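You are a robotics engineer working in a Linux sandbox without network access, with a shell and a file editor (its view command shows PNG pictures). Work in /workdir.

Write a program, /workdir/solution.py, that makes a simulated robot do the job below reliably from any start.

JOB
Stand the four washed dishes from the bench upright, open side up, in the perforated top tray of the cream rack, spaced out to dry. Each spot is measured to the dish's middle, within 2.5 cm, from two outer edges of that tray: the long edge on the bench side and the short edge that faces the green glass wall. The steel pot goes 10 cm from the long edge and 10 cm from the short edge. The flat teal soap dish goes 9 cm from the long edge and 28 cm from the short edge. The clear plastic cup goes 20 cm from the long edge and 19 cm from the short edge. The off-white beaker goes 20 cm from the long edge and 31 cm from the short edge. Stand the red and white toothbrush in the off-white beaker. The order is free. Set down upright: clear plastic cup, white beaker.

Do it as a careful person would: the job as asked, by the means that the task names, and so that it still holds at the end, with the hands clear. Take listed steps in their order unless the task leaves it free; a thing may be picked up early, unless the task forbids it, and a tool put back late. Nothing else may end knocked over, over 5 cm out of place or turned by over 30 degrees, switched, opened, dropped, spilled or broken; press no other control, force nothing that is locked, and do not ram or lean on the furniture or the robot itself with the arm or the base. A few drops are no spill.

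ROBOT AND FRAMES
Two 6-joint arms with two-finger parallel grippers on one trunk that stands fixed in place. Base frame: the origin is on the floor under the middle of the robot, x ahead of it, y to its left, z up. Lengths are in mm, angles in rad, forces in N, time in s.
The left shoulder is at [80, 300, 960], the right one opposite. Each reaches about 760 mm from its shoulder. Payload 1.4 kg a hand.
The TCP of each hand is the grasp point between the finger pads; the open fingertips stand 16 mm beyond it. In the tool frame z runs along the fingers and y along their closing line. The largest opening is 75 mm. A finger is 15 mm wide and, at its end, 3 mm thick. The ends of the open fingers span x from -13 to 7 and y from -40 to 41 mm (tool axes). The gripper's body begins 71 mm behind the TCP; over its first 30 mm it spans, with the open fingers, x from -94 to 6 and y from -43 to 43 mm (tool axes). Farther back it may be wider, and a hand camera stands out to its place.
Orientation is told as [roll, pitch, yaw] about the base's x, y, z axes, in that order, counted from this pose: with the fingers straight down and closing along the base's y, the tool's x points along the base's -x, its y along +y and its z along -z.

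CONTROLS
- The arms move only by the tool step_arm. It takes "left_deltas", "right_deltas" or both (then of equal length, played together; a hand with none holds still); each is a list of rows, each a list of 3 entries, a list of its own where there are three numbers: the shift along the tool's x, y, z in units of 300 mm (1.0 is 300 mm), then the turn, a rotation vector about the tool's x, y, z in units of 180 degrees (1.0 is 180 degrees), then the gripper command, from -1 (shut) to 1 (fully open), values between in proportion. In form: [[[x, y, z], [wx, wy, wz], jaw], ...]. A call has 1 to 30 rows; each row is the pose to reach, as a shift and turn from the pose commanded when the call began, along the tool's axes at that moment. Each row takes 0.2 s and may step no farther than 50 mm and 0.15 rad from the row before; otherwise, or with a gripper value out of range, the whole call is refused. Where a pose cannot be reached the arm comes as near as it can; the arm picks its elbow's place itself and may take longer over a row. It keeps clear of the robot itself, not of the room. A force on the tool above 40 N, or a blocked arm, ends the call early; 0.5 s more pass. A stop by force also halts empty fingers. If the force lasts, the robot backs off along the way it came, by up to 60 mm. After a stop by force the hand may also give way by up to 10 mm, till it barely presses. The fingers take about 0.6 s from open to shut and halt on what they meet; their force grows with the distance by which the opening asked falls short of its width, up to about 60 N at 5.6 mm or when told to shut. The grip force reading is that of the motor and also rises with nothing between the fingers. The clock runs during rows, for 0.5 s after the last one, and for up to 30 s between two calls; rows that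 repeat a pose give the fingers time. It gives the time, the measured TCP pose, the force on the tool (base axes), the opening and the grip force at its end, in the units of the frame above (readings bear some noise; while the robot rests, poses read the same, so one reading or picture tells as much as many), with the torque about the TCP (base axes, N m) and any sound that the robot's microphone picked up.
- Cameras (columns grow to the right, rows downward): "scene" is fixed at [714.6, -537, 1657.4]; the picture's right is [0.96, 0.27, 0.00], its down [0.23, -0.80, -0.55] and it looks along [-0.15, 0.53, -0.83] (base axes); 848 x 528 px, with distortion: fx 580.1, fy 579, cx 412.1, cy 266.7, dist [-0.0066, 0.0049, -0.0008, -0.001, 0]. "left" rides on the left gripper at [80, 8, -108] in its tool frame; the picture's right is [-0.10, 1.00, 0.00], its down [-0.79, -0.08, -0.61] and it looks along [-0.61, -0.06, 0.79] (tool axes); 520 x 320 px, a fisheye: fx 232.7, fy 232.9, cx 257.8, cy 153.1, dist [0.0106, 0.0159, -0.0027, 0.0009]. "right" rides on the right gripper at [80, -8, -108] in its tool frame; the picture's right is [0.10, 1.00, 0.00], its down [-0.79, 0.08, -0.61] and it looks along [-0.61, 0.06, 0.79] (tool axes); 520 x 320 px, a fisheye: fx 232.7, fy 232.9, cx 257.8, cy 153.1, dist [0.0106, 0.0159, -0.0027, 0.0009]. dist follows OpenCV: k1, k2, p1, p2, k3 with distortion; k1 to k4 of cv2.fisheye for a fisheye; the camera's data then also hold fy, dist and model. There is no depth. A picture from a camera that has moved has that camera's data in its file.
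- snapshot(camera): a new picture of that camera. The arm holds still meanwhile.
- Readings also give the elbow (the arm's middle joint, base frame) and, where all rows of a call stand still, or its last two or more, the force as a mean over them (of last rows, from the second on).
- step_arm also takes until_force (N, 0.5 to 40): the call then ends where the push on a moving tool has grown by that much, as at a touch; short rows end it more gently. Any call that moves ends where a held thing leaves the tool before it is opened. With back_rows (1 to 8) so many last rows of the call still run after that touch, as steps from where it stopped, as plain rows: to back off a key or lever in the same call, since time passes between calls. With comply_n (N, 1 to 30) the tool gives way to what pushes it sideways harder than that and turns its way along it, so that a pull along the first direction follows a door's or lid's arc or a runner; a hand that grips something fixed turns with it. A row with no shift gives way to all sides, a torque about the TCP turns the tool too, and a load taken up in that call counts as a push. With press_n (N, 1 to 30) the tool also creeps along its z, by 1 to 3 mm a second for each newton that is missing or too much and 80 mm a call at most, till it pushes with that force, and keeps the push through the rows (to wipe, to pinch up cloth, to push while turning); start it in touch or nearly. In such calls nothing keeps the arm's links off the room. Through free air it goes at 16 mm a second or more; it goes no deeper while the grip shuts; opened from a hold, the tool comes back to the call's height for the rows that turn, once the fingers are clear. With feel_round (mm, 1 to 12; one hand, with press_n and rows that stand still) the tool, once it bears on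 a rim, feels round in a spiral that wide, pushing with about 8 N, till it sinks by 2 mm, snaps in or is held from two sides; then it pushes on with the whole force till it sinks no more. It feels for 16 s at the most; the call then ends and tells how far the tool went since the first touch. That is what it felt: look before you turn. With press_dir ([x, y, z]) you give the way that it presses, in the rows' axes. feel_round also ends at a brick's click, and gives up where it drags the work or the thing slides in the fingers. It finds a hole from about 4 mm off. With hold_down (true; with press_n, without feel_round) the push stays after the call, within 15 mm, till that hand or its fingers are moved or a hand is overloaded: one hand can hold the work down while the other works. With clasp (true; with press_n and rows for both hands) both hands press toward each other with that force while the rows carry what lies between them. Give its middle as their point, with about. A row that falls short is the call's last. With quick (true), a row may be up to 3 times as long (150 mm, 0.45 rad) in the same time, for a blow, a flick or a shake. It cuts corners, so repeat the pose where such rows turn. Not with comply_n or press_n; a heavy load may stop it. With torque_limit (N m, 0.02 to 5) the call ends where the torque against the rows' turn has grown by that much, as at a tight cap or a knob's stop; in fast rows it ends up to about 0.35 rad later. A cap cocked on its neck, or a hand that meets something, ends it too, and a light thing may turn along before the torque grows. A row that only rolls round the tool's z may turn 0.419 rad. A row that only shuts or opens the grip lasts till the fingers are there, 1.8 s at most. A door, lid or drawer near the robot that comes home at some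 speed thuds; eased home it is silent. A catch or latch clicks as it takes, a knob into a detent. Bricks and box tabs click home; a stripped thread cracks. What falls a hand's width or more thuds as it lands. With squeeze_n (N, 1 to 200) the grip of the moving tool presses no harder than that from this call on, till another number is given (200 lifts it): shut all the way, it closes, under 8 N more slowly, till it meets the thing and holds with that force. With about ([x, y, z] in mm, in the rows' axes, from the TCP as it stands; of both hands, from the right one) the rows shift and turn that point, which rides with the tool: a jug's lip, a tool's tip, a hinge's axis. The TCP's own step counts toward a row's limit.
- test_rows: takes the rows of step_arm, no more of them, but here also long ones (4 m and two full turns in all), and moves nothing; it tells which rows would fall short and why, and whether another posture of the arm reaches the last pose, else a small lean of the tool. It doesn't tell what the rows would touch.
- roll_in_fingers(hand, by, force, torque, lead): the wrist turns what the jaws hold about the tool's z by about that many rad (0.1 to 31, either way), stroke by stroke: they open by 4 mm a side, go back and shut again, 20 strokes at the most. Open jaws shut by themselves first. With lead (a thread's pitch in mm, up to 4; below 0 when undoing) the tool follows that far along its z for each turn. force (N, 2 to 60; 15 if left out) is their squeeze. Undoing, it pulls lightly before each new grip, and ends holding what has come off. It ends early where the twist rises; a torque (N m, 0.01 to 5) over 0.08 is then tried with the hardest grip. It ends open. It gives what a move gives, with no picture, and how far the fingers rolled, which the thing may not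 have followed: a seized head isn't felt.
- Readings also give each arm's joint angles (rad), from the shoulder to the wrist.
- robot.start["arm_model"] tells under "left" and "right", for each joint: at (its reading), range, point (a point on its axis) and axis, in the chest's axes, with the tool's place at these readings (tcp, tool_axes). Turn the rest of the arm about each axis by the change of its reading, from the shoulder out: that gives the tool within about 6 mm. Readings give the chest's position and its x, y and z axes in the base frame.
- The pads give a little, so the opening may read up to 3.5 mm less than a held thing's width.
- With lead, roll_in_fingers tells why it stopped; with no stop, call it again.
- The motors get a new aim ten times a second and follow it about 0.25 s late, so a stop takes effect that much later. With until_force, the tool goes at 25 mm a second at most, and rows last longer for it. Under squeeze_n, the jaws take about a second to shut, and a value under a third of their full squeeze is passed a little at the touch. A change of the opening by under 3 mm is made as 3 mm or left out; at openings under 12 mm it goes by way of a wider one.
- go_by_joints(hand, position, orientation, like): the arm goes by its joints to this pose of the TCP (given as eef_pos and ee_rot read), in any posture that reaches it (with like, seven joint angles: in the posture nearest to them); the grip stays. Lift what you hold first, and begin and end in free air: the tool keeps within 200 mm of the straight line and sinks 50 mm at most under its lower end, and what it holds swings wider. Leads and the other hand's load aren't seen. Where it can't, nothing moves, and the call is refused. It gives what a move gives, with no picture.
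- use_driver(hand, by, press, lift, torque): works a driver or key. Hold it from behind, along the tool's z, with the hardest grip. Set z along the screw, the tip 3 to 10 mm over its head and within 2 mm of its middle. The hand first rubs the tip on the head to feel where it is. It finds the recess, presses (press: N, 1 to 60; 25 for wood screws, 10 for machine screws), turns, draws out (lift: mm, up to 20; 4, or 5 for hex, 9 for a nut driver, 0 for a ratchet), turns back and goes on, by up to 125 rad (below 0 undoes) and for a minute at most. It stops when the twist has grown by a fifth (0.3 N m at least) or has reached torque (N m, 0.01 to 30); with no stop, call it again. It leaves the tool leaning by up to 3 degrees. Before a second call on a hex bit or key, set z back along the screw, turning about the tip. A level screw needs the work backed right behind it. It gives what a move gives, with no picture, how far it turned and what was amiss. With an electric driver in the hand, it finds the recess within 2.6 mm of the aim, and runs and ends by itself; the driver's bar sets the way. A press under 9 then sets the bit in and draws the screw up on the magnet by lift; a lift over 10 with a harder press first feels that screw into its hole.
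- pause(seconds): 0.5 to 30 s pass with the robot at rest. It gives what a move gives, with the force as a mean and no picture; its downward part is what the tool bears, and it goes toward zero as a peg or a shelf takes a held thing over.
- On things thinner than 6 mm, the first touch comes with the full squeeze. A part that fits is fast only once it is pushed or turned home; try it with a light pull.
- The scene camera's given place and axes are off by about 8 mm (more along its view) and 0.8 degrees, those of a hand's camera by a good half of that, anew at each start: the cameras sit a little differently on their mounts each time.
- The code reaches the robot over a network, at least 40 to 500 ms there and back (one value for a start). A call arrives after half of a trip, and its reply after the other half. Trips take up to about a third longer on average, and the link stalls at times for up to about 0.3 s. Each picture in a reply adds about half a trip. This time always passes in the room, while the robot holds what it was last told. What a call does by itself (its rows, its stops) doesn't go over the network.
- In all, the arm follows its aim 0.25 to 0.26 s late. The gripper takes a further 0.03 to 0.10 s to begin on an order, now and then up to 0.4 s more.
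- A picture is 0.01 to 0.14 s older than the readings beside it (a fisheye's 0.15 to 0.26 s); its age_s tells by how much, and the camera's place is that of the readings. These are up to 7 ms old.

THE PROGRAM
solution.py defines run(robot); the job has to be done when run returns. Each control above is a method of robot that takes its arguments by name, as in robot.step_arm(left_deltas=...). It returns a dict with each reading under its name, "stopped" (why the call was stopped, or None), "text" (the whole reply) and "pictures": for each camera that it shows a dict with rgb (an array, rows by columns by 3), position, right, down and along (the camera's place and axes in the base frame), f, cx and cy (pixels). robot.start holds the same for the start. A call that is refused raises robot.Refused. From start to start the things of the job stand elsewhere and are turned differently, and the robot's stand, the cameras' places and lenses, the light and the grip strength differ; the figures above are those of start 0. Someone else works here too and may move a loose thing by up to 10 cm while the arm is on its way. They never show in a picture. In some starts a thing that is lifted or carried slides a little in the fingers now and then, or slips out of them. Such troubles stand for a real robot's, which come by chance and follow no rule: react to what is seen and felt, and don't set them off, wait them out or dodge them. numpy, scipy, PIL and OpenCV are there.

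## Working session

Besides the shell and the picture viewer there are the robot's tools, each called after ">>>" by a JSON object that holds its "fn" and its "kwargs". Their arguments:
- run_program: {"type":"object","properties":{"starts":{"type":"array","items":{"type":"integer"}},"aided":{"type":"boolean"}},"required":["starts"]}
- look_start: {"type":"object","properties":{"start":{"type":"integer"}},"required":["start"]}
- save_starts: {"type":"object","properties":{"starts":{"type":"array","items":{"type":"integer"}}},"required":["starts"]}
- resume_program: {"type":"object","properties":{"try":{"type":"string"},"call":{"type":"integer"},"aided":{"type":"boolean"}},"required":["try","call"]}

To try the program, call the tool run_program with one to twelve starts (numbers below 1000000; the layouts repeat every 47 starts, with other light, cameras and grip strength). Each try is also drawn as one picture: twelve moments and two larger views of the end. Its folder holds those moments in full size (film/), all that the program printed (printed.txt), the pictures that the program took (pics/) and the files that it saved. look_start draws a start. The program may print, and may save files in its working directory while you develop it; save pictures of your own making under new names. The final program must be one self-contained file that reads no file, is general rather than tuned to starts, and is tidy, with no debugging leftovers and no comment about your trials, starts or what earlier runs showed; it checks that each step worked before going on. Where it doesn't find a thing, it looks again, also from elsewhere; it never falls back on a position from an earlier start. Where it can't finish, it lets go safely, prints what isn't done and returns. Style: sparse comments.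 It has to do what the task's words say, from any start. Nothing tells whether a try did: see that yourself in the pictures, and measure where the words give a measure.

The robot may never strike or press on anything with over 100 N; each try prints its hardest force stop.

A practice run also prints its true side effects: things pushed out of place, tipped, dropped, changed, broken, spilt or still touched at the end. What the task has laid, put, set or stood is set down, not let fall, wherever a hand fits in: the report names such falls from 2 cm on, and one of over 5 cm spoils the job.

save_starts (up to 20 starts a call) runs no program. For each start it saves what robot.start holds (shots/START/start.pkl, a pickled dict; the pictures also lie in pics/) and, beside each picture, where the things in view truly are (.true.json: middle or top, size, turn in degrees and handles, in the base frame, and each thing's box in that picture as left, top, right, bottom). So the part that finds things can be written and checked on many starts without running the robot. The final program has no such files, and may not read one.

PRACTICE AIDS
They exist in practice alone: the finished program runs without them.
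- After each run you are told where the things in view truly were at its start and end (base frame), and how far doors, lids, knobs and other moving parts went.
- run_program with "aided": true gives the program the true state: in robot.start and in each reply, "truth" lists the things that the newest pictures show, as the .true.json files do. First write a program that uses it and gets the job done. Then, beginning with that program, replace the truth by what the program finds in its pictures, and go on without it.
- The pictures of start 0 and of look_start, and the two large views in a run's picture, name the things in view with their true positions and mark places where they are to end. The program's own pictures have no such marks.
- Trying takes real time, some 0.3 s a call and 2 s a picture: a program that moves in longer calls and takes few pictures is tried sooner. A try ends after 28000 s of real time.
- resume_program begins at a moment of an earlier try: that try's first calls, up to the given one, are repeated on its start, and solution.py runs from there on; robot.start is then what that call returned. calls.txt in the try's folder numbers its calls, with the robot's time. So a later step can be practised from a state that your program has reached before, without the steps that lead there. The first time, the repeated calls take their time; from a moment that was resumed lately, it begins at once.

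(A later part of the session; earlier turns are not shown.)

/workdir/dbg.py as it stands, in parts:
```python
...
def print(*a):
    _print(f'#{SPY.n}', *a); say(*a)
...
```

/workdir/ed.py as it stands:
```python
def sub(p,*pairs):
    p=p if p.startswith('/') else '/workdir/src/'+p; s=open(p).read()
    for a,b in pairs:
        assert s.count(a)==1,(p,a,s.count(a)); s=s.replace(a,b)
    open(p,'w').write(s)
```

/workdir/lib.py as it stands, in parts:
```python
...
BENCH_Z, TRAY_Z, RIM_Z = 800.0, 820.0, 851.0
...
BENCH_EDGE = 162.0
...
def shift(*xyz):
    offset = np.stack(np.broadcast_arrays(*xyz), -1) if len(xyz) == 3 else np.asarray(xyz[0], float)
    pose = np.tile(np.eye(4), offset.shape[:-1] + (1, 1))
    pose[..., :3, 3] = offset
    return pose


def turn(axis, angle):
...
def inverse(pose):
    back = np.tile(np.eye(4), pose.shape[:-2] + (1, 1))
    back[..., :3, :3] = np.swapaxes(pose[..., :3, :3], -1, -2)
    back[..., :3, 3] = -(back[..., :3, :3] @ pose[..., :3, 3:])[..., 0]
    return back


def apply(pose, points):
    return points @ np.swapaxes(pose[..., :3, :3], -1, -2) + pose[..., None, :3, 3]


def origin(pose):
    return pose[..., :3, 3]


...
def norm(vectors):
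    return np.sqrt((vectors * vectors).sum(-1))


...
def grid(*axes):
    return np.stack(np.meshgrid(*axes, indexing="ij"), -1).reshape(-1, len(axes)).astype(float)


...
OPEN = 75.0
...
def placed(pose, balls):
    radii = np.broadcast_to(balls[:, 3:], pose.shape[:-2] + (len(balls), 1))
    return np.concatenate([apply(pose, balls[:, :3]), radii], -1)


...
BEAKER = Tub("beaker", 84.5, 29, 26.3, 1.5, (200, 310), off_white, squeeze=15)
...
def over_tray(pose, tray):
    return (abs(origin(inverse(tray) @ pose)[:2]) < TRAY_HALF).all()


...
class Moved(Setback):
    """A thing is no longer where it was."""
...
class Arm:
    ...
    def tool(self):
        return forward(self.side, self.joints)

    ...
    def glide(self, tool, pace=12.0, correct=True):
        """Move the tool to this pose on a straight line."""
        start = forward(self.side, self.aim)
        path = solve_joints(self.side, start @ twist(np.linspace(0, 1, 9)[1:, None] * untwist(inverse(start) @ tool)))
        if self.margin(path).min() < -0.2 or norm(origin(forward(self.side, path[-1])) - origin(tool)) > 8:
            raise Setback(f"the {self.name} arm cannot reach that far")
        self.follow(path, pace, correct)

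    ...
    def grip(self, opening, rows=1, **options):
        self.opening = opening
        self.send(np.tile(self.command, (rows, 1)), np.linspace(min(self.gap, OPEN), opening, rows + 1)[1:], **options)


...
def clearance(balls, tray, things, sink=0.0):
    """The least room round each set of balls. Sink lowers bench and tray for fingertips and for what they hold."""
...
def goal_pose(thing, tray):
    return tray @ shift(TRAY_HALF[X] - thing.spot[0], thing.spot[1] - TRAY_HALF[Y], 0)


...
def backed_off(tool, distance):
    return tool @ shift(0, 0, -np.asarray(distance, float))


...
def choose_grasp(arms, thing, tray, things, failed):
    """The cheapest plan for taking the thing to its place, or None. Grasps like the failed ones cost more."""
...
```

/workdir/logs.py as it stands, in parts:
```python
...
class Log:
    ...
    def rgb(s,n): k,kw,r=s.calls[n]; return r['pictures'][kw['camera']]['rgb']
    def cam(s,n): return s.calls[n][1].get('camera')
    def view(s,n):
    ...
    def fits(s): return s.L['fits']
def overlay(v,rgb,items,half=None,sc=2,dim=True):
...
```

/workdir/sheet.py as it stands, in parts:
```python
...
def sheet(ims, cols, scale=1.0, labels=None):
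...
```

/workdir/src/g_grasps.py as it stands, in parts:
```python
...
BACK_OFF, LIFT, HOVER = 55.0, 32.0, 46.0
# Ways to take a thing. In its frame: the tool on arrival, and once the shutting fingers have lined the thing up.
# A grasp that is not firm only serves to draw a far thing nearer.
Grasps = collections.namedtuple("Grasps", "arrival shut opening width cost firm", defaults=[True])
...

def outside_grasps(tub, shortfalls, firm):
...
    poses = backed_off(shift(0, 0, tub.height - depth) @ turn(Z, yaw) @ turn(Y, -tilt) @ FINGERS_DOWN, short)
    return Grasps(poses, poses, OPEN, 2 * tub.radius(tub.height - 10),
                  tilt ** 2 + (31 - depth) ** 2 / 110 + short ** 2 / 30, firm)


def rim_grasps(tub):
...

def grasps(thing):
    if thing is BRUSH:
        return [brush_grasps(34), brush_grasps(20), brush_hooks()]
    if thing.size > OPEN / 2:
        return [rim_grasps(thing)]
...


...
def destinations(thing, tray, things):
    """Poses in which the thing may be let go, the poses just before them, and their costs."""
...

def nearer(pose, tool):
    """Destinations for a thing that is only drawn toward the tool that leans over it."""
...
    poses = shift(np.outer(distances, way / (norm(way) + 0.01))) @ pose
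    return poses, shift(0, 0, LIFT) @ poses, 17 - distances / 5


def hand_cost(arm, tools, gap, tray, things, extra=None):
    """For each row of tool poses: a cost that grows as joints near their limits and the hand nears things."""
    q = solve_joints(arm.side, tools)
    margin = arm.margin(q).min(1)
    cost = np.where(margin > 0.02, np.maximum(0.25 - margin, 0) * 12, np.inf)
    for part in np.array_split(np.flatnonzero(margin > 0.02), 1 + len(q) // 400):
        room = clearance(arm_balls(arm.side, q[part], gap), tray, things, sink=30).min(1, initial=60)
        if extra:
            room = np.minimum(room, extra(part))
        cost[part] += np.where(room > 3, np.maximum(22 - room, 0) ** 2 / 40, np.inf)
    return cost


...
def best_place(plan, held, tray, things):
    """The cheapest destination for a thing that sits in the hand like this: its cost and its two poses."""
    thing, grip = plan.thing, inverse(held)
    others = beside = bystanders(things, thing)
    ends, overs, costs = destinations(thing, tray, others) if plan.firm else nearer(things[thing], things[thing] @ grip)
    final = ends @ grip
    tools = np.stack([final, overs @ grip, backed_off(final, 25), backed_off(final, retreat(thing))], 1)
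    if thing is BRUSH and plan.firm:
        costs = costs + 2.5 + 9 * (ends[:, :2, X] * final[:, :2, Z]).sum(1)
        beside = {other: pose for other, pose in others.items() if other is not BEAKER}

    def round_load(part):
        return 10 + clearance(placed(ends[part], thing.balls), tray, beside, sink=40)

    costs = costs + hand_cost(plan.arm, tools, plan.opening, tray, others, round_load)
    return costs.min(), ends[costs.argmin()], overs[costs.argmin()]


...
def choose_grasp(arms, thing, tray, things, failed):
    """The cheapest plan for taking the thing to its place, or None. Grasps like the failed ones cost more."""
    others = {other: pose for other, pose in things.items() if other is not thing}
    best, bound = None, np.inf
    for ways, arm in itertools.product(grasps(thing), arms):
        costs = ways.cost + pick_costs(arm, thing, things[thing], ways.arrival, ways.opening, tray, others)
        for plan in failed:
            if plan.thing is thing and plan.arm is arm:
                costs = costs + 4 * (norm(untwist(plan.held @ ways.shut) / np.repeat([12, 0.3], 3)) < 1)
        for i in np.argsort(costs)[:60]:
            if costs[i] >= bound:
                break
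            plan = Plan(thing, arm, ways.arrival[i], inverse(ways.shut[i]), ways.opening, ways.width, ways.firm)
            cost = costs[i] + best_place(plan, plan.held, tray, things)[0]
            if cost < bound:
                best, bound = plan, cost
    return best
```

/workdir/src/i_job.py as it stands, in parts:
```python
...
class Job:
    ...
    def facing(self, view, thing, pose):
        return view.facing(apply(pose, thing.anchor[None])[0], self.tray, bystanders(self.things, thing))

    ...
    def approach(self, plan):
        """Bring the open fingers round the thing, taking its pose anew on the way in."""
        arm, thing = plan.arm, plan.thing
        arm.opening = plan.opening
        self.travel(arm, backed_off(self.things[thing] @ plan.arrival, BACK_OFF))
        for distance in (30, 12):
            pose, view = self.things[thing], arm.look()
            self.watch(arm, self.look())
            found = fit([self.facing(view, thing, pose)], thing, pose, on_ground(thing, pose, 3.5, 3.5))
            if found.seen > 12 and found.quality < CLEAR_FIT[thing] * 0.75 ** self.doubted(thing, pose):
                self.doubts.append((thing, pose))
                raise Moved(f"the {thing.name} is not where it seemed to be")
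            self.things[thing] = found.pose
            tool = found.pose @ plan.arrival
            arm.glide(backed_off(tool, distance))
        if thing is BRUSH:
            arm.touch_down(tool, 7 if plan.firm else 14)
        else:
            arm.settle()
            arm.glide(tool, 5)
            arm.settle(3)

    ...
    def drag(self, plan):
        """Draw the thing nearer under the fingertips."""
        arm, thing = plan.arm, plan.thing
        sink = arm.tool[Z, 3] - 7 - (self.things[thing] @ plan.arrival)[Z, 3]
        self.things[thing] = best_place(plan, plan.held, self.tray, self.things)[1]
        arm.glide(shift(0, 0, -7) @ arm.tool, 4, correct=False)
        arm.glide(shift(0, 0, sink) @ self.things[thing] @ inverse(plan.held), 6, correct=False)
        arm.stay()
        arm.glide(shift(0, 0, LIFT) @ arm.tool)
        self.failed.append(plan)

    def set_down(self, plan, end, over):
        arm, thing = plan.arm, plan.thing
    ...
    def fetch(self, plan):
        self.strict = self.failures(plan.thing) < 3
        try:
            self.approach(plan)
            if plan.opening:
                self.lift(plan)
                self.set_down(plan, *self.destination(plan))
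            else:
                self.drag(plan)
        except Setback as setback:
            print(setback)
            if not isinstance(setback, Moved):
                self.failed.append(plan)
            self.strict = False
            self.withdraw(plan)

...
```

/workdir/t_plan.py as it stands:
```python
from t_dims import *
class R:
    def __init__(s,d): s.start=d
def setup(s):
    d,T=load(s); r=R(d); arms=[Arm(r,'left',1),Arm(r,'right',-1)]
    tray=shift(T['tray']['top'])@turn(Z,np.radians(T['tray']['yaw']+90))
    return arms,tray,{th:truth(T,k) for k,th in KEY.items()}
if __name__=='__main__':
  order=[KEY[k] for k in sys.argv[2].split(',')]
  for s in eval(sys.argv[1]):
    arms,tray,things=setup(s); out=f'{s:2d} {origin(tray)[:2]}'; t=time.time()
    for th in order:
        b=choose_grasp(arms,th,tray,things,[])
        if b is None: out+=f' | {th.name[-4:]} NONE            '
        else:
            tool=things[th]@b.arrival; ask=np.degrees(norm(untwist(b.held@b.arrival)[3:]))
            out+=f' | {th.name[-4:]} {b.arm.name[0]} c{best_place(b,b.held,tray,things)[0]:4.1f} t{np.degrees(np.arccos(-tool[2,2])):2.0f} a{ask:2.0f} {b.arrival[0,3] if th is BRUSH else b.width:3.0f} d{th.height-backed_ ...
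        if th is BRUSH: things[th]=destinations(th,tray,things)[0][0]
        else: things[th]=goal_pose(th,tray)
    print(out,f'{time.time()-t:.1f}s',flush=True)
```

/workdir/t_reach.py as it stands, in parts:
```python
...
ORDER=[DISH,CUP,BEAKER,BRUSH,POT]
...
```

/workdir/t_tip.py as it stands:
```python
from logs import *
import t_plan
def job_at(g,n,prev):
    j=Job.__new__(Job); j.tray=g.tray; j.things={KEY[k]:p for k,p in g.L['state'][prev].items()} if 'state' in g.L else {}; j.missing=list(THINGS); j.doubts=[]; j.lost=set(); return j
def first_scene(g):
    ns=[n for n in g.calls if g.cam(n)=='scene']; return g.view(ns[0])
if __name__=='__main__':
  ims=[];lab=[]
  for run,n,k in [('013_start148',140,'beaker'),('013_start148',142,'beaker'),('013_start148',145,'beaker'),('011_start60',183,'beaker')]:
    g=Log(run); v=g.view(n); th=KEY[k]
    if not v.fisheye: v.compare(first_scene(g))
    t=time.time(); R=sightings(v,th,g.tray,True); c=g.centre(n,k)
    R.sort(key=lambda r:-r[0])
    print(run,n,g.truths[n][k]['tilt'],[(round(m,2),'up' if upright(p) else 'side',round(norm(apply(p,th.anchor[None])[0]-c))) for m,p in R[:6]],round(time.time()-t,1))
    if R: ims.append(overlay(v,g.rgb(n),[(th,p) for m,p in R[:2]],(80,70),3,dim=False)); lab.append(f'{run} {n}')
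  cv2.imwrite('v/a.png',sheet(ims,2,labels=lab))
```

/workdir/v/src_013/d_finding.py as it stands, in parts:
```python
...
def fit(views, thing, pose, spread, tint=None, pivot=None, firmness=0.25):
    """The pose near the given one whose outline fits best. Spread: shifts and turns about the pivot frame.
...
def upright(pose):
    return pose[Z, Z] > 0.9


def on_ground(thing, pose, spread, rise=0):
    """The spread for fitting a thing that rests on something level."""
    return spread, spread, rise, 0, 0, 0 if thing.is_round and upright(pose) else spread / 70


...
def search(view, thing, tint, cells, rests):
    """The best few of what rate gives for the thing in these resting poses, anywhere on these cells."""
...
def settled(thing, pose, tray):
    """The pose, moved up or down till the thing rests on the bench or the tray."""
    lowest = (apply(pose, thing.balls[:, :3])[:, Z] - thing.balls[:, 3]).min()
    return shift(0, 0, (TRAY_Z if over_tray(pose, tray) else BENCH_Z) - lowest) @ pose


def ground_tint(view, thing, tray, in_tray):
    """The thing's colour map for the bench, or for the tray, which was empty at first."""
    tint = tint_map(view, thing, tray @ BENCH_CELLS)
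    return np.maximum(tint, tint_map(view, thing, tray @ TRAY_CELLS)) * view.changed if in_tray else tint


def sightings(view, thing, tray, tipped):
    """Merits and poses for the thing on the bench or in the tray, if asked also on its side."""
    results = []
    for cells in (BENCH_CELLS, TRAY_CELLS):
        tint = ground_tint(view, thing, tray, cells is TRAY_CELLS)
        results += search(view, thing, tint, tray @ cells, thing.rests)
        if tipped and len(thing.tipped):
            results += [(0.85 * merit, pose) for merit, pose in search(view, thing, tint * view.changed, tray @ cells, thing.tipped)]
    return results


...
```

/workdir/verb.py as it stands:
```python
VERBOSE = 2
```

View /workdir/v/a.png

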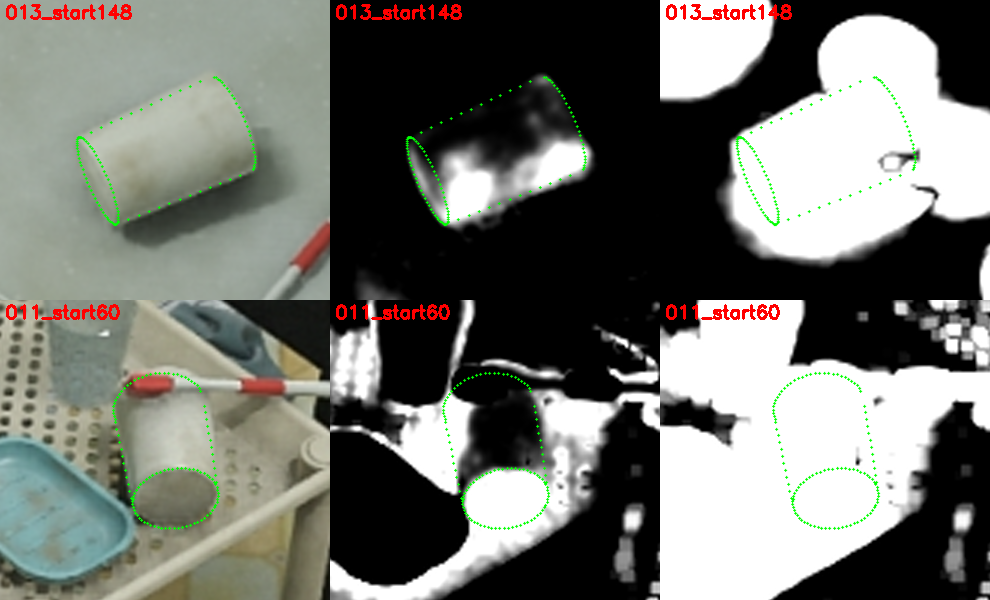

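```bash
cd /workdir && python3 - <<'EOF'
from ed import sub
sub('d_finding.py',('''            results += [(0.85 * merit, pose) for merit, pose in search(view, thing, tint * view.changed, tray @ cells, thing.tipped)]
''','''            paled = tint if view.fisheye else np.maximum(tint, 0.7 * view.changed) * view.changed
            results += [(0.9 * merit, pose) for merit, pose in search(view, thing, paled, tray @ cells, thing.tipped)]
'''),
('''def ground_tint(''','''def end_for_end(tub, pose, tray):
    """The pose of a tub that lies in the same place, but with its mouth the other way."""
    middle = shift(apply(pose, tub.anchor[None])[0])
    return settled(tub, middle @ turn(Z, np.pi) @ inverse(middle) @ pose, tray)


def ground_tint('''))
sub('i_job.py',('''            found = fit([self.facing(view, thing, pose)], thing, pose, on_ground(thing, pose, 3.5, 3.5))
''','''            views, spread = [self.facing(view, thing, pose)], on_ground(thing, pose, 3.5, 3.5)
            found = fit(views, thing, pose, spread)
            if not upright(pose):
                other = fit(views, thing, end_for_end(thing, pose, self.tray), spread)
                if other.evidence > found.evidence + 1:
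                    self.things[thing] = other.pose
                    raise Moved(f"the {thing.name} lies the other way round")
'''))
EOF
python3 build.py; python3 t_tip.py; grep -n -E "grip 0|PLAN" runs/014_start1052/dbg.txt | cut -c1-100
cat >> resume.py <<'EOF'

def _drop_work(job):
    if globals().get('DROP') is not None:
        arm = min(job.arms, key=lambda a: a.opening); axis, angle, move = DROP
        t = arm.tool; arm.glide(shift(move) @ shift(origin(t)) @ turn(axis, np.radians(angle)) @ shift(-origin(t)) @ t, 12); arm.grip(OPEN)
        arm.glide(shift(0, 0, 50) @ backed_off(arm.tool, 40))
    _plain_work(job)
_plain_work = Job.work
Job.work = _drop_work
EOF
cat > res_cfg.py <<'EOF'

RES = ('014_start1052', 101)
ROUNDS = 3
DROP = (X, -50, [0, 20, 10])
EOF
python3 build.py verb.py dbg.py res_cfg.py resume.py
```

```text
013_start148 140 87 [(np.float64(0.3), 'side', 1), (np.float64(0.29), 'side', 255), (np.float64(0.28), 'side', 236), (np.float64(0.27), 'side', 3), (np.float64(0.25), 'side', 4), (np.float64(0.25), 'side', 235)] 4.6
013_start148 142 87 [(np.float64(0.24), 'side', 25), (np.float64(0.23), 'side', 6), (np.float64(0.19), 'side', 13), (np.float64(0.19), 'side', 194), (np.float64(0.18), 'up', 18), (np.float64(0.18), 'side', 194)] 1.6
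013_start148 145 87 [(np.float64(0.27), 'side', 305), (np.float64(0.27), 'up', 22), (np.float64(0.24), 'side', 376), (np.float64(0.24), 'side', 281), (np.float64(0.24), 'side', 281), (np.float64(0.23), 'up', 266)] 6.2
011_start60 183 87 [(np.float64(0.32), 'side', 111), (np.float64(0.3), 'side', 5), (np.float64(0.29), 'side', 12), (np.float64(0.25), 'up', 56), (np.float64(0.25), 'up', 209), (np.float64(0.22), 'side', 505)] 7.9
23:#36 PLAN soap dish ('left', 'cost 3.4 tilt 31 askew 10', [-44.0, -5.0, 22.0])
32:#46 grip 0 gap 2.0 F 27.5 miss [-0.5  0.7 -0.5]
53:#63 PLAN clear cup ('right', 'cost 0.4 tilt 35 askew 0', [-0.0, -0.0, 40.0])
63:#74 grip 0 gap 57.4 F 7.6 miss [0.8 1.3 1.2]
82:#90 PLAN beaker ('left', 'cost 0.7 tilt 45 askew 0', [-1.0, 0.0, 54.0])
91:#100 grip 0 gap 58.1 F 15.3 miss [-2.8  0.6 -7.7]
111:#117 PLAN toothbrush ('right', 'cost 3.6 tilt 40 askew 0', [-40.0, 0.0, 17.0])
126:#132 grip 0 gap 6.3 F 30.2 miss [-0.  -0.1  0.3]
148:#151 PLAN steel pot ('right', 'cost 2.1 tilt 30 askew 0', [-32.0, 58.0, 41.0])
157:#161 grip 0 gap 6.9 F 53.0 miss [ 4.5 -0.1  1.7]
```

>>> {"fn": "resume_program", "kwargs": {"try": "014_start1052", "call": 101, "aided": true}}

```text
start 1052: the program ran to its end; ended at 324 s after 109 calls; force stops 0; side effects: brush cup tipped; picture: runs/018_start1052/film.png
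truly, at the start (base frame, mm): steel pot middle [678.0, -260.0, 826.0], turned -90.0 degrees; top rack tray top [390.0, -50.0, 820.0], turned -90.0 degrees; soap dish middle [747.0, 241.0, 808.0], turned -90.0 degrees; clear dosing cup middle [647.0, -110.0, 835.0], turned -90.0 degrees; white beaker middle [668.0, 53.0, 843.0], turned 103.0 degrees; old toothbrush middle [665.0, -47.0, 805.0], turned -90.0 degrees; yellow bench drawer middle [754.0, -347.0, 669.0], slid to 0.0 (shut 0.0, open 330.0); green bench drawer middle [754.0, 200.0, 669.0], slid to 0.0 (shut 0.0, open 330.0)
truly, at the end (base frame, mm): steel pot middle [678.0, -260.0, 826.0], turned -90.0 degrees; top rack tray top [390.0, -50.0, 820.0], turned -90.0 degrees; soap dish middle [437.0, 35.0, 828.0], turned -91.0 degrees; clear dosing cup middle [324.0, -53.0, 855.0], turned -71.0 degrees; white beaker middle [565.0, 155.0, 828.0], turned 77.0 degrees; old toothbrush middle [665.0, -47.0, 805.0], turned -90.0 degrees
truly, parts that move: yellow bench drawer slides from 0 (shut) to 330 (open) mm: 0 at the start, 0 to 0 on the way, 0 at the end; green bench drawer slides from 0 (shut) to 330 (open) mm: 0 at the start, 0 to 0 on the way, 0 at the end
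#52 the beaker cannot be set down the way it sits in the hand
#109 Not in place: beaker, toothbrush, steel pot
#109 time 252 cpu 47
```

```bash
cd /workdir; grep -v send runs/018_start1052/dbg.txt | sed 's/.*\((.beaker[^)]*)\).*/SURVEY \1/' | cut -c1-190
```

```text
#2 grip 75.0 gap 74.9 F 0.1 miss [-0.  -1.5 11.3]
#5 unchanged 0.62 [-0.0, 0.0, 0.0]
SURVEY ('beaker', [228.0, 113.0, 6.0], 'err [-0.8 -0.4 -0.4] tilt 88/88')
#5 PLAN beaker ('left', 'firm False open 75.0 place 12.7 tilt 52 askew 0', [-10.0, -12.0, 59.0])
#9 fit 1 beaker q 0.46 seen 16 ev 5.6 moved [ 4.4  3.8 -1.2  1.2  0.  -0. ] err [-0.3 -3.5 -4.8] tilt 88/88
#9 fit 1 beaker q 0.34 seen 17 ev 3.7 moved [ 0.1 -2.4  1.   1.6  0.  -0.1] err [-0.5 -4.1 -0.6] tilt 88/88
#12 fit 1 beaker q 0.51 seen 15 ev 6.0 moved [ 0.6  0.5 -2.5 -1.2  0.   0. ] err [ 1.8 -5.4 -5.4] tilt 88/88
#12 fit 1 beaker q 0.31 seen 14 ev 2.5 moved [-1.3 -0.9 -0.5  1.8  0.  -0.1] err [-1.4 -5.5  0.7] tilt 88/88
#18 grip 0 gap 58.1 F 12.9 miss [ 2.7 -1.2  0.1]
#22 fit 2 beaker q 0.60 seen 20 ev 9.8 moved [ 0.1 -1.9  7.3 -0.2 -1.8  1.1] err [-0.8  1.1 -1.9] tilt 87/88
#22 fit 2 beaker q 0.60 seen 20 ev 9.9 moved [-0.1 -2.   7.8 -0.1 -1.8  1.5] err [-1.2  1.4 -1.8] tilt 87/88
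#26 fit 2 beaker q 0.64 seen 15 ev 8.3 moved [ 0.  -0.6  1.2 -0.1 -0.3 -1.1] err [-2.3  1.8 -2.6] tilt 88/88
#26 fit 2 beaker q 0.64 seen 15 ev 8.3 moved [-0.2 -0.8  2.   0.1 -0.3 -1.8] err [-3.   2.3 -2.3] tilt 88/87
#30 down [-1.2 -0.1  3.9]
#31 grip 75.0 gap 74.6 F 0.1 miss [-2.  -3.3  6.4]
#35 locate beaker  stayed 0.22 True
SURVEY ('beaker', [225.0, 140.0, 6.0], 'err [ 0.  -0.7 -0.4] tilt 88/88')
#35 PLAN beaker ('left', 'firm False open 75.0 place 12.9 tilt 55 askew 0', [-9.0, -11.0, 62.0])
#39 fit 1 beaker q 0.49 seen 15 ev 5.8 moved [ 0.7  1.5  1.6  0.4  0.  -0. ] err [-1.7 -1.5 -1. ] tilt 88/88
#39 fit 1 beaker q 0.43 seen 12 ev 3.9 moved [ 5.1 -0.2 -2.4  2.7 -0.  -0.1] err [-2.6 -2.4 -5.7] tilt 88/88
#42 fit 1 beaker q 0.44 seen 13 ev 4.4 moved [ 2.2 -0.9  0.9  1.7 -0.  -0.1] err [-2.3  0.8 -3.2] tilt 88/88
#42 fit 1 beaker q 0.29 seen 14 ev 2.2 moved [-2.4 -0.7  0.8  1.6  0.  -0.1] err [-1.4 -3.5  1.9] tilt 88/88
#48 grip 0 gap 58.4 F 13.8 miss [ 3.  -4.3  0.2]
#52 fit 2 beaker q 0.45 seen 34 ev 10.6 moved [ 0.7  1.5  2.1 -0.4 -1.  -0.5] err [-0.1 -0.8 -1.2] tilt 89/90
#52 fit 2 beaker q 0.45 seen 37 ev 11.7 moved [ 0.6  1.9  2.  -0.1 -1.1 -4.5] err [-0.1 -1.1 -1. ] tilt 89/90
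#52 the beaker cannot be set down the way it sits in the hand
#55 fit 2 beaker q 0.41 seen 38 ev 10.6 moved [ 0.6 -3.4  6.2 -0.6 -1.1 -2.3] err [-4.1  3.1 -1. ] tilt 89/89
#55 fit 2 beaker q 0.42 seen 41 ev 11.7 moved [ 0.3 -0.7  0.3 -0.4 -0.5 -8.3] err [ 1.  -0.6 -1.2] tilt 89/90
#59 fit 2 beaker q 0.43 seen 27 ev 8.2 moved [ 0.7 -0.3 -2.3 -0.7 -0.4  0.4] err [-3.7 -0.5 -2.7] tilt 88/87
#59 fit 2 beaker q 0.46 seen 32 ev 10.4 moved [ 0.8  1.  -6.8 -1.4 -0.4  0.1] err [ 0.3 -3.2 -2.9] tilt 88/87
#67 down [ 0.6 -0.5  1.5]
#68 grip 75.0 gap 74.9 F 0.0 miss [-2.1 -3.2  5.4]
#71 grip 75.0 gap 74.9 F 0.0 miss [-3.5 -0.1 -2.4]
#75 locate beaker  stayed 0.20 True
SURVEY ('beaker', [225.0, 144.0, 6.0], 'err [ 0.2  0.1 -0.4] tilt 88/88')
#75 PLAN beaker ('left', 'firm False open 75.0 place 9.5 tilt 52 askew 0', [-10.0, -12.0, 59.0])
#79 fit 1 beaker q 0.50 seen 16 ev 6.3 moved [ 3.5  2.7  1.8  0.8  0.  -0. ] err [-2.1 -1.5 -3.8] tilt 88/88
#79 fit 1 beaker q 0.33 seen 18 ev 3.5 moved [-0.6 -1.2 -1.2  1.9  0.  -0.1] err [-1.5 -2.2 -0. ] tilt 88/88
#82 fit 1 beaker q 0.47 seen 15 ev 5.4 moved [-0.5  0.8  0.1 -0.2  0.   0. ] err [-2.4 -2.5 -3.3] tilt 88/88
#82 fit 1 beaker q 0.45 seen 14 ev 4.9 moved [ 7.8  2.  -1.2  3.1  0.  -0.1] err [-3.2 -1.7 -8.4] tilt 88/88
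#91 grip 0 gap 58.7 F 12.6 miss [ 0.1 -6.1 -1.3]
#95 fit 2 beaker q 0.55 seen 21 ev 9.1 moved [-1.1 -2.9  2.3 -1.6 -0.2  1.3] err [-2.   1.5 -1.7] tilt 90/90
#95 fit 2 beaker q 0.57 seen 20 ev 9.2 moved [-1.  -3.1  3.3 -1.5 -0.5  3.5] err [-2.8  2.1 -1.5] tilt 90/90
#99 fit 2 beaker q 0.61 seen 26 ev 12.8 moved [ 0.7 -1.2  3.1  0.4 -1.1 -0.2] err [-6.2  1.5 -3.3] tilt 87/86
#99 fit 2 beaker q 0.61 seen 26 ev 12.8 moved [ 0.7 -1.3  3.1  0.4 -1.1 -0. ] err [-6.3  1.6 -3.3] tilt 87/86
#104 down [ 0.8 -3.4  1.9]
#105 grip 75.0 gap 74.9 F 0.2 miss [-1.8 -5.2  5.6]
#109 locate beaker  stayed 0.22 True
SURVEY ('beaker', [216.0, 196.0, 6.0], 'err [-0.5 -0.6 -0.4] tilt 88/88')
#109 Not in place: beaker, toothbrush, steel pot
#109 time 252 cpu 47
```

View /workdir/runs/018_start1052/film.png

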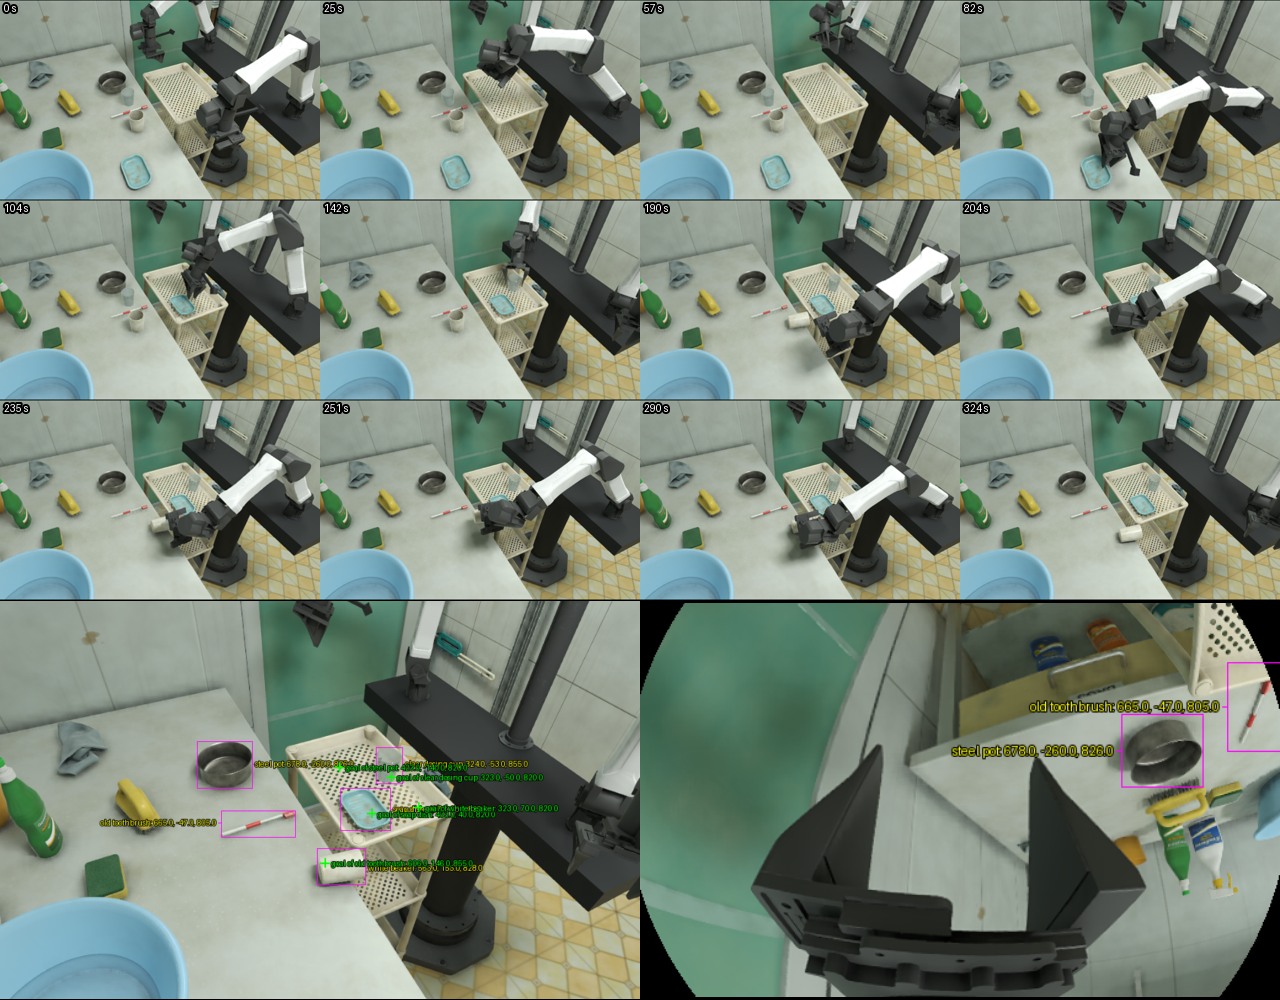

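```bash
cd /workdir; cat > t_lie.py <<'EOF'
from t_reach import *
import lib
def lying(s,th,rng,count,where):
    arms,tray,things=setup(s)
    for o in ORDER:
        if o is th: break
        things[o]=goal_pose(o,tray)
    others={k:v for k,v in things.items() if k is not th}; n=0
    home=origin(inverse(tray)@things[th])[:2]; goal=origin(inverse(tray)@goal_pose(th,tray))[:2]
    while n<count:
        xy=home+(goal-home)*rng.uniform(0,1)+rng.normal(size=2)*45
        p=settled(th,tray@shift(*xy,0)@th.tipped[rng.integers(len(th.tipped))],tray)
        if over_tray(p,tray)!=(where=='tray') or (where!='tray' and xy[0]<BENCH_EDGE+15) or clearance(placed(p,th.balls),tray,others,sink=60)<2: continue
        n+=1; yield arms,tray,{**others,th:p},xy
if __name__=='__main__':
  for where in ('bench','tray'):
    th=KEY[sys.argv[1]]; R=[]
    for s in range(0,47,2):
        for arms,tray,things,xy in lying(s,th,np.random.default_rng(s),4,where):
            b=choose_grasp(arms,th,tray,things,[]); p=inverse(tray)@things[th]
            R.append(('none' if b is None else 'firm' if b.firm else 'draw',round(xy[0]),round(np.degrees(np.arctan2(p[1,2],p[0,2])))))
    print(th.name,where,collections.Counter(r[0] for r in R))
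    for k in ('firm','draw','none'): print('  ',k,sorted((r[2],r[1]) for r in R if r[0]==k)[::2])
EOF
(OMP_NUM_THREADS=1 python3 t_lie.py cup > v/p0.txt 2>&1 &) ; OMP_NUM_THREADS=1 python3 t_lie.py beaker > v/p1.txt 2>&1; sleep 20; cat v/p0.txt v/p1.txt
```

```text
beaker bench Counter({'firm': 56, 'none': 34, 'draw': 6})
   firm [(-168, 260), (-168, 279), (-144, 207), (-144, 446), (-132, 256), (-120, 294), (-96, 215), (-96, 254), (-84, 272), (-60, 195), (-60, 236), (60, 190), (60, 226), (60, 271), (84, 218), (84, 266), (96, 203), (108, 187), (108, 283), (120, 265), (120, 344), (132, 291), (132, 315), (156, 207), (156, 326), (168, 258), (168, 261), (168, 286)]
   draw [(-132, 213), (36, 193), (156, 203)]
   none [(-144, 194), (-84, 330), (-72, 273), (-60, 413), (-48, 245), (-36, 193), (-36, 219), (-36, 232), (-24, 261), (-24, 298), (-12, 250), (-12, 279), (0, 196), (0, 298), (0, 404), (36, 241), (48, 286)]
beaker tray Counter({'firm': 77, 'draw': 11, 'none': 8})
   firm [(-168, -58), (-156, -73), (-156, -70), (-132, -77), (-108, -46), (-96, -65), (-96, -57), (-96, -53), (-84, -69), (-84, -41), (-72, -71), (-72, -44), (-60, -58), (-48, -49), (-36, -66), (-36, -51), (-12, 8), (0, -72), (0, 149), (12, -66), (12, -57), (24, -63), (48, -64), (48, -45), (60, -61), (72, -83), (72, -67), (72, -63), (84, -68), (96, -92), (96, -76), (108, -69), (108, -61), (144, -54), (156, -64), (156, -53), (180, -71), (180, -61), (180, 53)]
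   draw [(-168, -54), (-132, -74), (-120, -75), (-108, -49), (156, -67), (168, -50)]
   none [(-108, -68), (-60, -72), (-12, 155), (12, 154)]
```

```bash
cd /workdir && cat v/p0.txt | cut -c1-700; python3 - <<'EOF'
from ed import sub
s=open('/workdir/src/g_grasps.py').read()
a=s.index('def nearer('); b=s.index('def hand_cost')
s=s[:a]+'''def stopovers(thing, pose, tool, tray):
    """Destinations for a thing that is to be taken anew: nearer to the hand, or turned if it lies on its side."""
    if upright(pose):
        way, distances = tool[:3, Z] * [-1, -1, 0], np.array([65, 50, 35, 20])
        poses, costs = shift(np.outer(distances, way / (norm(way) + 0.01))) @ pose, 17 - distances / 5
    else:
        x, y, yaw = grid([245, 270, 295], np.arange(-150, 301, 30), np.radians([-130, -110, 110, 130])).T
        lying = turn(Z, -np.arctan2(pose[Y, Z], pose[X, Z])) @ shift(-apply(pose, thing.anchor[None])[0]) @ pose
        poses = tray @ shift(x, y, 0) @ turn(Z, yaw) @ lying
        poses[:, Z, 3] = BENCH_Z + thing.foot
        costs = 8 + norm(origin(poses) - origin(pose)) / 60
    on_bench = origin(inverse(tray) @ poses)[:, X] > BENCH_EDGE + 35
    return poses, shift(0, 0, LIFT) @ poses, np.where(on_bench | over_tray(pose, tray), costs, np.inf)


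'''+s[b:]
open('/workdir/src/g_grasps.py','w').write(s)
sub('g_grasps.py',
('''def outside_grasps(tub, shortfalls, firm):
    yaw, tilt, depth, short = grid(np.radians(np.arange(0, 360, 10)), np.radians(np.arange(-70, 76, 5)), [31, 22, 13], shortfalls).T
''','''def outside_grasps(tub, shortfalls, firm, steepest=75):
    yaw, tilt, depth, short = grid(np.radians(np.arange(0, 360, 10)), np.radians(np.arange(-steepest, steepest + 1, 5)),
                                   [31, 22, 13], shortfalls).T
'''),
('''def grasps(thing):
''','''def grasps(thing, pose):
'''),
('''    return [outside_grasps(thing, [1, 6, 12], True), rim_grasps(thing), outside_grasps(thing, [16, 20, 24], False)]
''','''    loose = outside_grasps(thing, [16, 20, 24], False) if upright(pose) else outside_grasps(thing, [1], False, 135)
    return [outside_grasps(thing, [1, 6, 12], True), rim_grasps(thing), loose]
'''),
('''    ends, overs, costs = destinations(thing, tray, others) if plan.firm else nearer(things[thing], things[thing] @ grip)
''','''    ends, overs, costs = (destinations(thing, tray, others) if plan.firm
                          else stopovers(thing, things[thing], things[thing] @ grip, tray))
'''),
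("itertools.product(grasps(thing), arms)","itertools.product(grasps(thing, things[thing]), arms)"),
("# A grasp that is not firm only serves to draw a far thing nearer.","# A grasp that is not firm only serves to bring the thing to where a firm one can take it."))
sub('i_job.py',('''        self.failed.append(plan)

''','''
'''),('''                self.drag(plan)
''','''                self.drag(plan)
            if not plan.firm:
                self.failed.append(plan)
'''))
EOF
python3 build.py; cat > t_lie2.py <<'EOF'
from t_lie import *
for where in ('bench','tray'):
    th=KEY[sys.argv[1]]; R=[]; t=time.time()
    for s in range(0,47,3):
        for arms,tray,things,xy in lying(s,th,np.random.default_rng(s),4,where):
            out=''
            for k in range(3):
                b=choose_grasp(arms,th,tray,things,[]); out+='N' if b is None else 'F' if b.firm else 't'
                if b is None or b.firm: break
                things[th]=best_place(b,b.held,tray,things)[1]
            R.append(out)
    print(th.name,where,collections.Counter(R),f'{(time.time()-t)/len(R):.1f}s')
EOF
(OMP_NUM_THREADS=1 python3 t_lie2.py cup > v/p0.txt 2>&1 &) ; OMP_NUM_THREADS=1 python3 t_lie2.py beaker > v/p1.txt 2>&1; sleep 20; cat v/p0.txt v/p1.txt;  python3 build.py verb.py dbg.py res_cfg.py resume.py
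```

```text
clear cup bench Counter({'firm': 51, 'none': 36, 'draw': 9})
   firm [(-168, 194), (-168, 207), (-156, 217), (-144, 272), (-132, 246), (-108, 218), (-108, 241), (-96, 210), (-96, 248), (-84, 239), (-48, 180), (60, 185), (60, 199), (72, 280), (84, 236), (96, 226), (108, 191), (108, 252), (120, 227), (132, 187), (132, 231), (132, 261), (156, 233), (168, 230), (168, 285), (180, 248)]
   draw [(-168, 189), (-60, 186), (-60, 253), (-24, 183), (132, 219)]
   none [(-144, 209), (-132, 214), (-84, 217), (-48, 230), (-48, 254), (-48, 295), (-36, 188), (-36, 218), (-36, 278), (-24, 190), (-24, 195), (-24, 249), (-12, 232), (-12, 251), (0, 268), (12, 201), (12, 268), (36, 266)]
clear cup tray Counter({'firm': 88, 'draw': 5, 'none': 3})
   firm [(-156, 40), (-144, -60), (-144, -38), (-132, -56), (-132, 78), (-108, -35), (-108, -5), (-96, -70), (-96, -63), (-96, 16), (-96, 85), (-84, -21), (-84, 3), (-72, 41), (-48, -47), (-12, -62), (-12, -44), (0, -76), (0, 44), (12, -59), (12, -10), (24, -16), (24, 60), (36, 33), (48, -30), (48, -21), (84, -54), (84, 6), (84, 24), (84, 84), (96, -11), (108, -72), (108, 5), (108, 42), (120, -56), (120, 33), (120, 84), (132, -40), (144, -55), (156, -43), (156, 21), (168, -33), (180, -31), (180, 52)]
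   draw [(-12, 47), (0, -4), (180, -67)]
   none [(-48, 75), (12, 55)]
clear cup bench Counter({'F': 33, 'N': 19, 'tF': 10, 'ttt': 2}) 1.5s
clear cup tray Counter({'F': 56, 'tF': 6, 'N': 1, 'ttt': 1}) 1.8s
beaker bench Counter({'F': 39, 'tF': 20, 'ttt': 3, 'N': 2}) 2.1s
beaker tray Counter({'F': 46, 'tF': 16, 'N': 2}) 1.7s
```

>>> {"fn": "resume_program", "kwargs": {"try": "014_start1052", "call": 101, "aided": true}}

```text
start 1052: the program ran to its end; ended at 259 s after 53 calls; force stops 0; side effects: brush cup tipped; picture: runs/019_start1052/film.png
truly, at the start (base frame, mm): steel pot middle [678.0, -260.0, 826.0], turned -90.0 degrees; top rack tray top [390.0, -50.0, 820.0], turned -90.0 degrees; soap dish middle [747.0, 241.0, 808.0], turned -90.0 degrees; clear dosing cup middle [647.0, -110.0, 835.0], turned -90.0 degrees; white beaker middle [668.0, 53.0, 843.0], turned 103.0 degrees; old toothbrush middle [665.0, -47.0, 805.0], turned -90.0 degrees; yellow bench drawer middle [754.0, -347.0, 669.0], slid to 0.0 (shut 0.0, open 330.0); green bench drawer middle [754.0, 200.0, 669.0], slid to 0.0 (shut 0.0, open 330.0)
truly, at the end (base frame, mm): steel pot middle [678.0, -260.0, 826.0], turned -90.0 degrees; top rack tray top [390.0, -50.0, 820.0], turned -90.0 degrees; soap dish middle [437.0, 35.0, 828.0], turned -91.0 degrees; clear dosing cup middle [323.0, -53.0, 855.0], turned -71.0 degrees; white beaker middle [634.0, 31.0, 829.0], turned 11.0 degrees; old toothbrush middle [665.0, -47.0, 805.0], turned -90.0 degrees
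truly, parts that move: yellow bench drawer slides from 0 (shut) to 330 (open) mm: 0 at the start, 0 to 0 on the way, 0 at the end; green bench drawer slides from 0 (shut) to 330 (open) mm: 0 at the start, 0 to 0 on the way, 0 at the end
#39 the beaker lies the other way round
#48 the beaker lies the other way round
#53 Not in place: beaker, toothbrush, steel pot
#53 time 135 cpu 27
```

```bash
cd /workdir && grep -v send runs/019_start1052/dbg.txt | sed 's/.*\((.beaker[^)]*)\).*/SURVEY \1/' | cut -c1-190; python3 - <<'EOF'
from logs import *
g=Log('019_start1052'); ims=[];lab=[]
for n in sorted({f[0] for f in g.fits()})[-2:]:
    F=[f for f in g.fits() if f[0]==n]; ims.append(overlay(g.view(n),g.rgb(n),[(BEAKER,f[4][0]) for f in F[:2]],(130,110),2)); lab.append(f'#{n} '+' '.join(f'q{f[4][1]:.2f}' for f in F))
for n in (35,44):
    n=max(m for m in g.calls if m<=n and g.cam(m)=='scene'); nn=min(m for m in g.L['state'] if m>n)
    ims.append(overlay(g.view(n),g.rgb(n),[(BEAKER,g.L['state'][nn]['beaker'])],(65,55),4)); lab.append(f'#{n}')
cv2.imwrite('v/a.png',sheet(ims,2,labels=lab))
EOF
```

```text
#2 grip 75.0 gap 74.9 F 0.1 miss [-0.6 -1.3 11. ]
#5 unchanged 0.62 [-0.0, 0.0, 0.0]
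#5 locate beaker  stayed 0.03 True
SURVEY ('beaker', [246.0, 58.0, 6.0], 'err [-0.7 -1.7 -1.4] tilt 87/88')
#5 PLAN beaker ('left', 'firm False open 75.0 place 8.3 tilt 39 askew 0', [-1.0, 0.0, 54.0])
#9 fit 1 beaker q 0.45 seen 18 ev 6.1 moved [-2.6 -3.4 -0.9 -2.   0.   0.1] err [0.3 0.3 1.3] tilt 87/88
#9 fit 1 beaker q 0.35 seen 15 ev 3.4 moved [ 3.2  4.4 -0.   0.7 -0.  -0. ] err [-0.7  2.2 -4.8] tilt 87/88
#12 fit 1 beaker q 0.49 seen 16 ev 6.2 moved [-1.9 -3.5 -0.6 -1.4  0.   0. ] err [0.8 2.8 3.1] tilt 87/88
#12 fit 1 beaker q 0.38 seen 13 ev 3.4 moved [ 4.6  1.2 -0.3 -0.7  0.   0. ] err [ 0.1  2.  -6.2] tilt 87/88
#15 grip 0 gap 59.1 F 11.1 miss [2.8 1.1 0.1]
#18 fit 2 beaker q 0.38 seen 29 ev 7.0 moved [ 3.3 -1.5  3.3 -2.4 -3.5  0.8] err [ 2.7 -0.3  3. ] tilt 87/85
#18 fit 2 beaker q 0.37 seen 31 ev 7.4 moved [ 2.3 -2.3  3.6  0.8 -2.1  0.8] err [1.9 2.8 2.9] tilt 87/86
#22 fit 2 beaker q 0.41 seen 22 ev 6.3 moved [-3.7  2.3 -4.9  3.   2.9 -3.7] err [5.  6.3 1.5] tilt 91/89
#22 fit 2 beaker q 0.51 seen 19 ev 7.6 moved [ -3.2   5.8 -10.2   5.5   2.2   6.6] err [5.2 0.6 1.1] tilt 91/89
#30 down [ 3.3 -0.7  3.1]
#31 grip 75.0 gap 74.9 F 0.0 miss [-0.3 -0.2 -2.7]
SURVEY ('beaker', [259.0, 41.0, 6.0], 'err [ 0.2 -0.6 -1.6] tilt 87/88')
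#35 PLAN beaker ('left', 'firm True open 75.0 place 0.2 tilt 53 askew 0', [-1.0, 0.0, 63.0])
#39 fit 1 beaker q 0.50 seen 16 ev 6.3 moved [ 0.1  1.6 -0.7  0.3 -0.  -0. ] err [-0.8 -1.8 -1.7] tilt 87/88
#39 fit 1 beaker q 0.40 seen 28 ev 7.6 moved [ 0.2  1.6  1.2  1.4  0.  -0. ] err [ 1.2 -1.6 -1.7] tilt 87/88
#39 the beaker lies the other way round
#40 grip 75.0 gap 74.9 F 0.0 miss [-0.8  0.1  0.4]
#44 locate beaker  stayed 0.19 True
SURVEY ('beaker', [258.0, 40.0, 6.0], 'err [-0.2 -1.4 -1.4] tilt 87/88')
#44 PLAN beaker ('left', 'firm True open 75.0 place 0.2 tilt 53 askew 0', [-1.0, 0.0, 63.0])
#48 fit 1 beaker q 0.52 seen 16 ev 6.6 moved [-0.4  1.4  0.7  0.5  0.  -0. ] err [-1.4 -1.1 -1. ] tilt 87/88
#48 fit 1 beaker q 0.42 seen 28 ev 8.1 moved [-0.2  3.5 -1.7  2.5  0.  -0.1] err [ 0.8  0.8 -1.4] tilt 87/88
#48 the beaker lies the other way round
#49 grip 75.0 gap 74.9 F 0.1 miss [0.3 0.2 0.1]
#53 locate beaker  stayed 0.27 True
SURVEY ('beaker', [258.0, 40.0, 6.0], 'err [-0.2 -1.4 -1.4] tilt 87/88')
#53 Not in place: beaker, toothbrush, steel pot
#53 time 135 cpu 27
```

View /workdir/v/a.png

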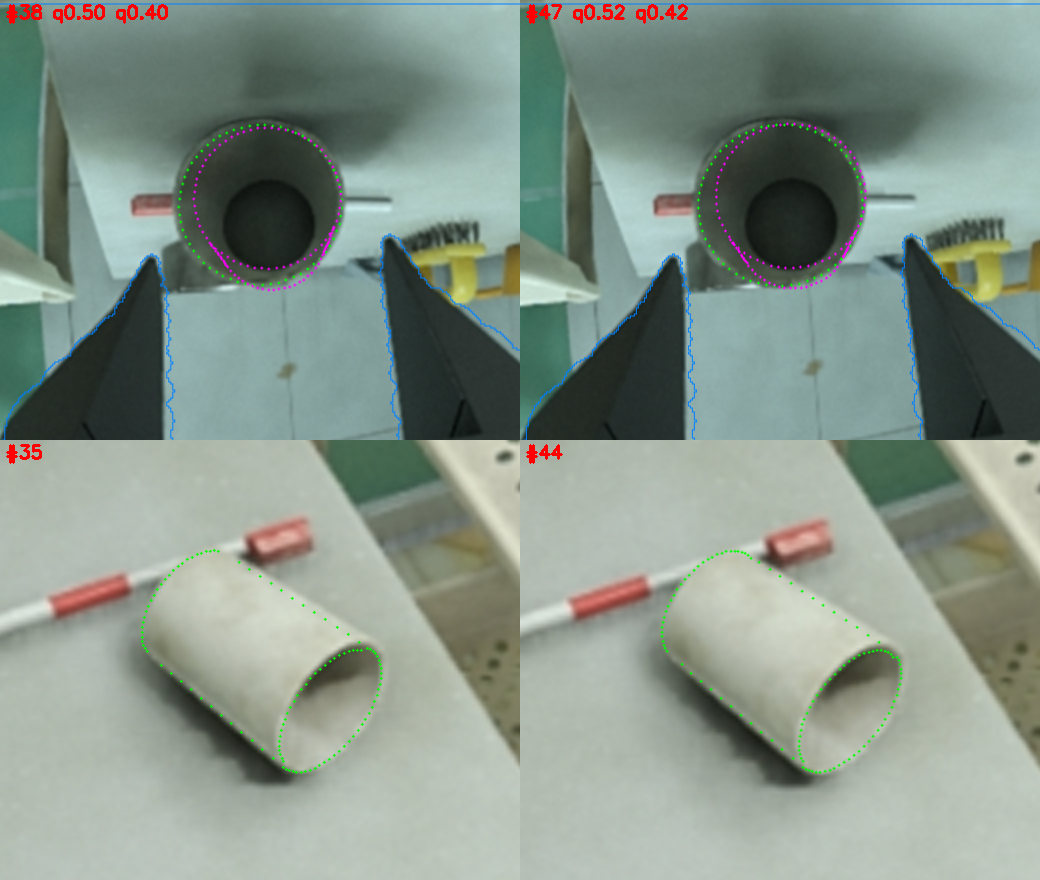

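```bash
cd /workdir && python3 - <<'EOF'
from ed import sub
sub('i_job.py',("other.evidence > found.evidence + 1:","other.quality > found.quality + 0.04:"))
EOF
cat > res_cfg.py <<'EOF'

RES = ('019_start1052', 0)
EOF
cat > res_cfg.py <<'EOF'

RES = ('014_start1052', 101)
ROUNDS = 3
DROP = (X, -50, [0, 20, 10])
EOF
python3 build.py verb.py dbg.py res_cfg.py resume.py; sed -n '/^#7[4-9] /p;/^#8[0-2] /p' runs/014_start1052/dbg.txt | cut -c1-80
```

```text
#74    send 1 miss [0.8 1.3 1.2] F [-5.9, -1.6, 0.3] gap 57.4
#74 grip 0 gap 57.4 F 7.6 miss [0.8 1.3 1.2]
#75    send 10 miss [ 0.8 -0.4  0. ] F [-1.5, 0.3, -3.3] gap 57.4
#77 fit 2 clear cup q 0.49 seen 18 ev 6.8 moved [-2.1 -1.1  3.  -2.9  4.1 -1.3] 
#77 fit 2 clear cup q 0.50 seen 18 ev 7.0 moved [-2.1 -1.2  2.6 -3.8  4.6 -5.2] 
#78    send 13 miss [-2.4 -0.3 -1.7] F [5.0, 2.9, -0.1] gap 57.4
#79    send 5 miss [ 0.   0.3 -0.9] F [2.7, 3.1, 0.3] gap 57.4
#81 fit 2 clear cup q 0.42 seen 24 ev 7.0 moved [ 4.2 -0.1  0.1 -2.2 -1.5  0. ] 
#81 fit 2 clear cup q 0.42 seen 30 ev 8.7 moved [ 5.8  1.2 -1.3  1.9 -5.6  0. ] 
#82    send 2 miss [-0.2  1.6 -0. ] F [1.4, 1.6, -1.1] gap 57.4
```

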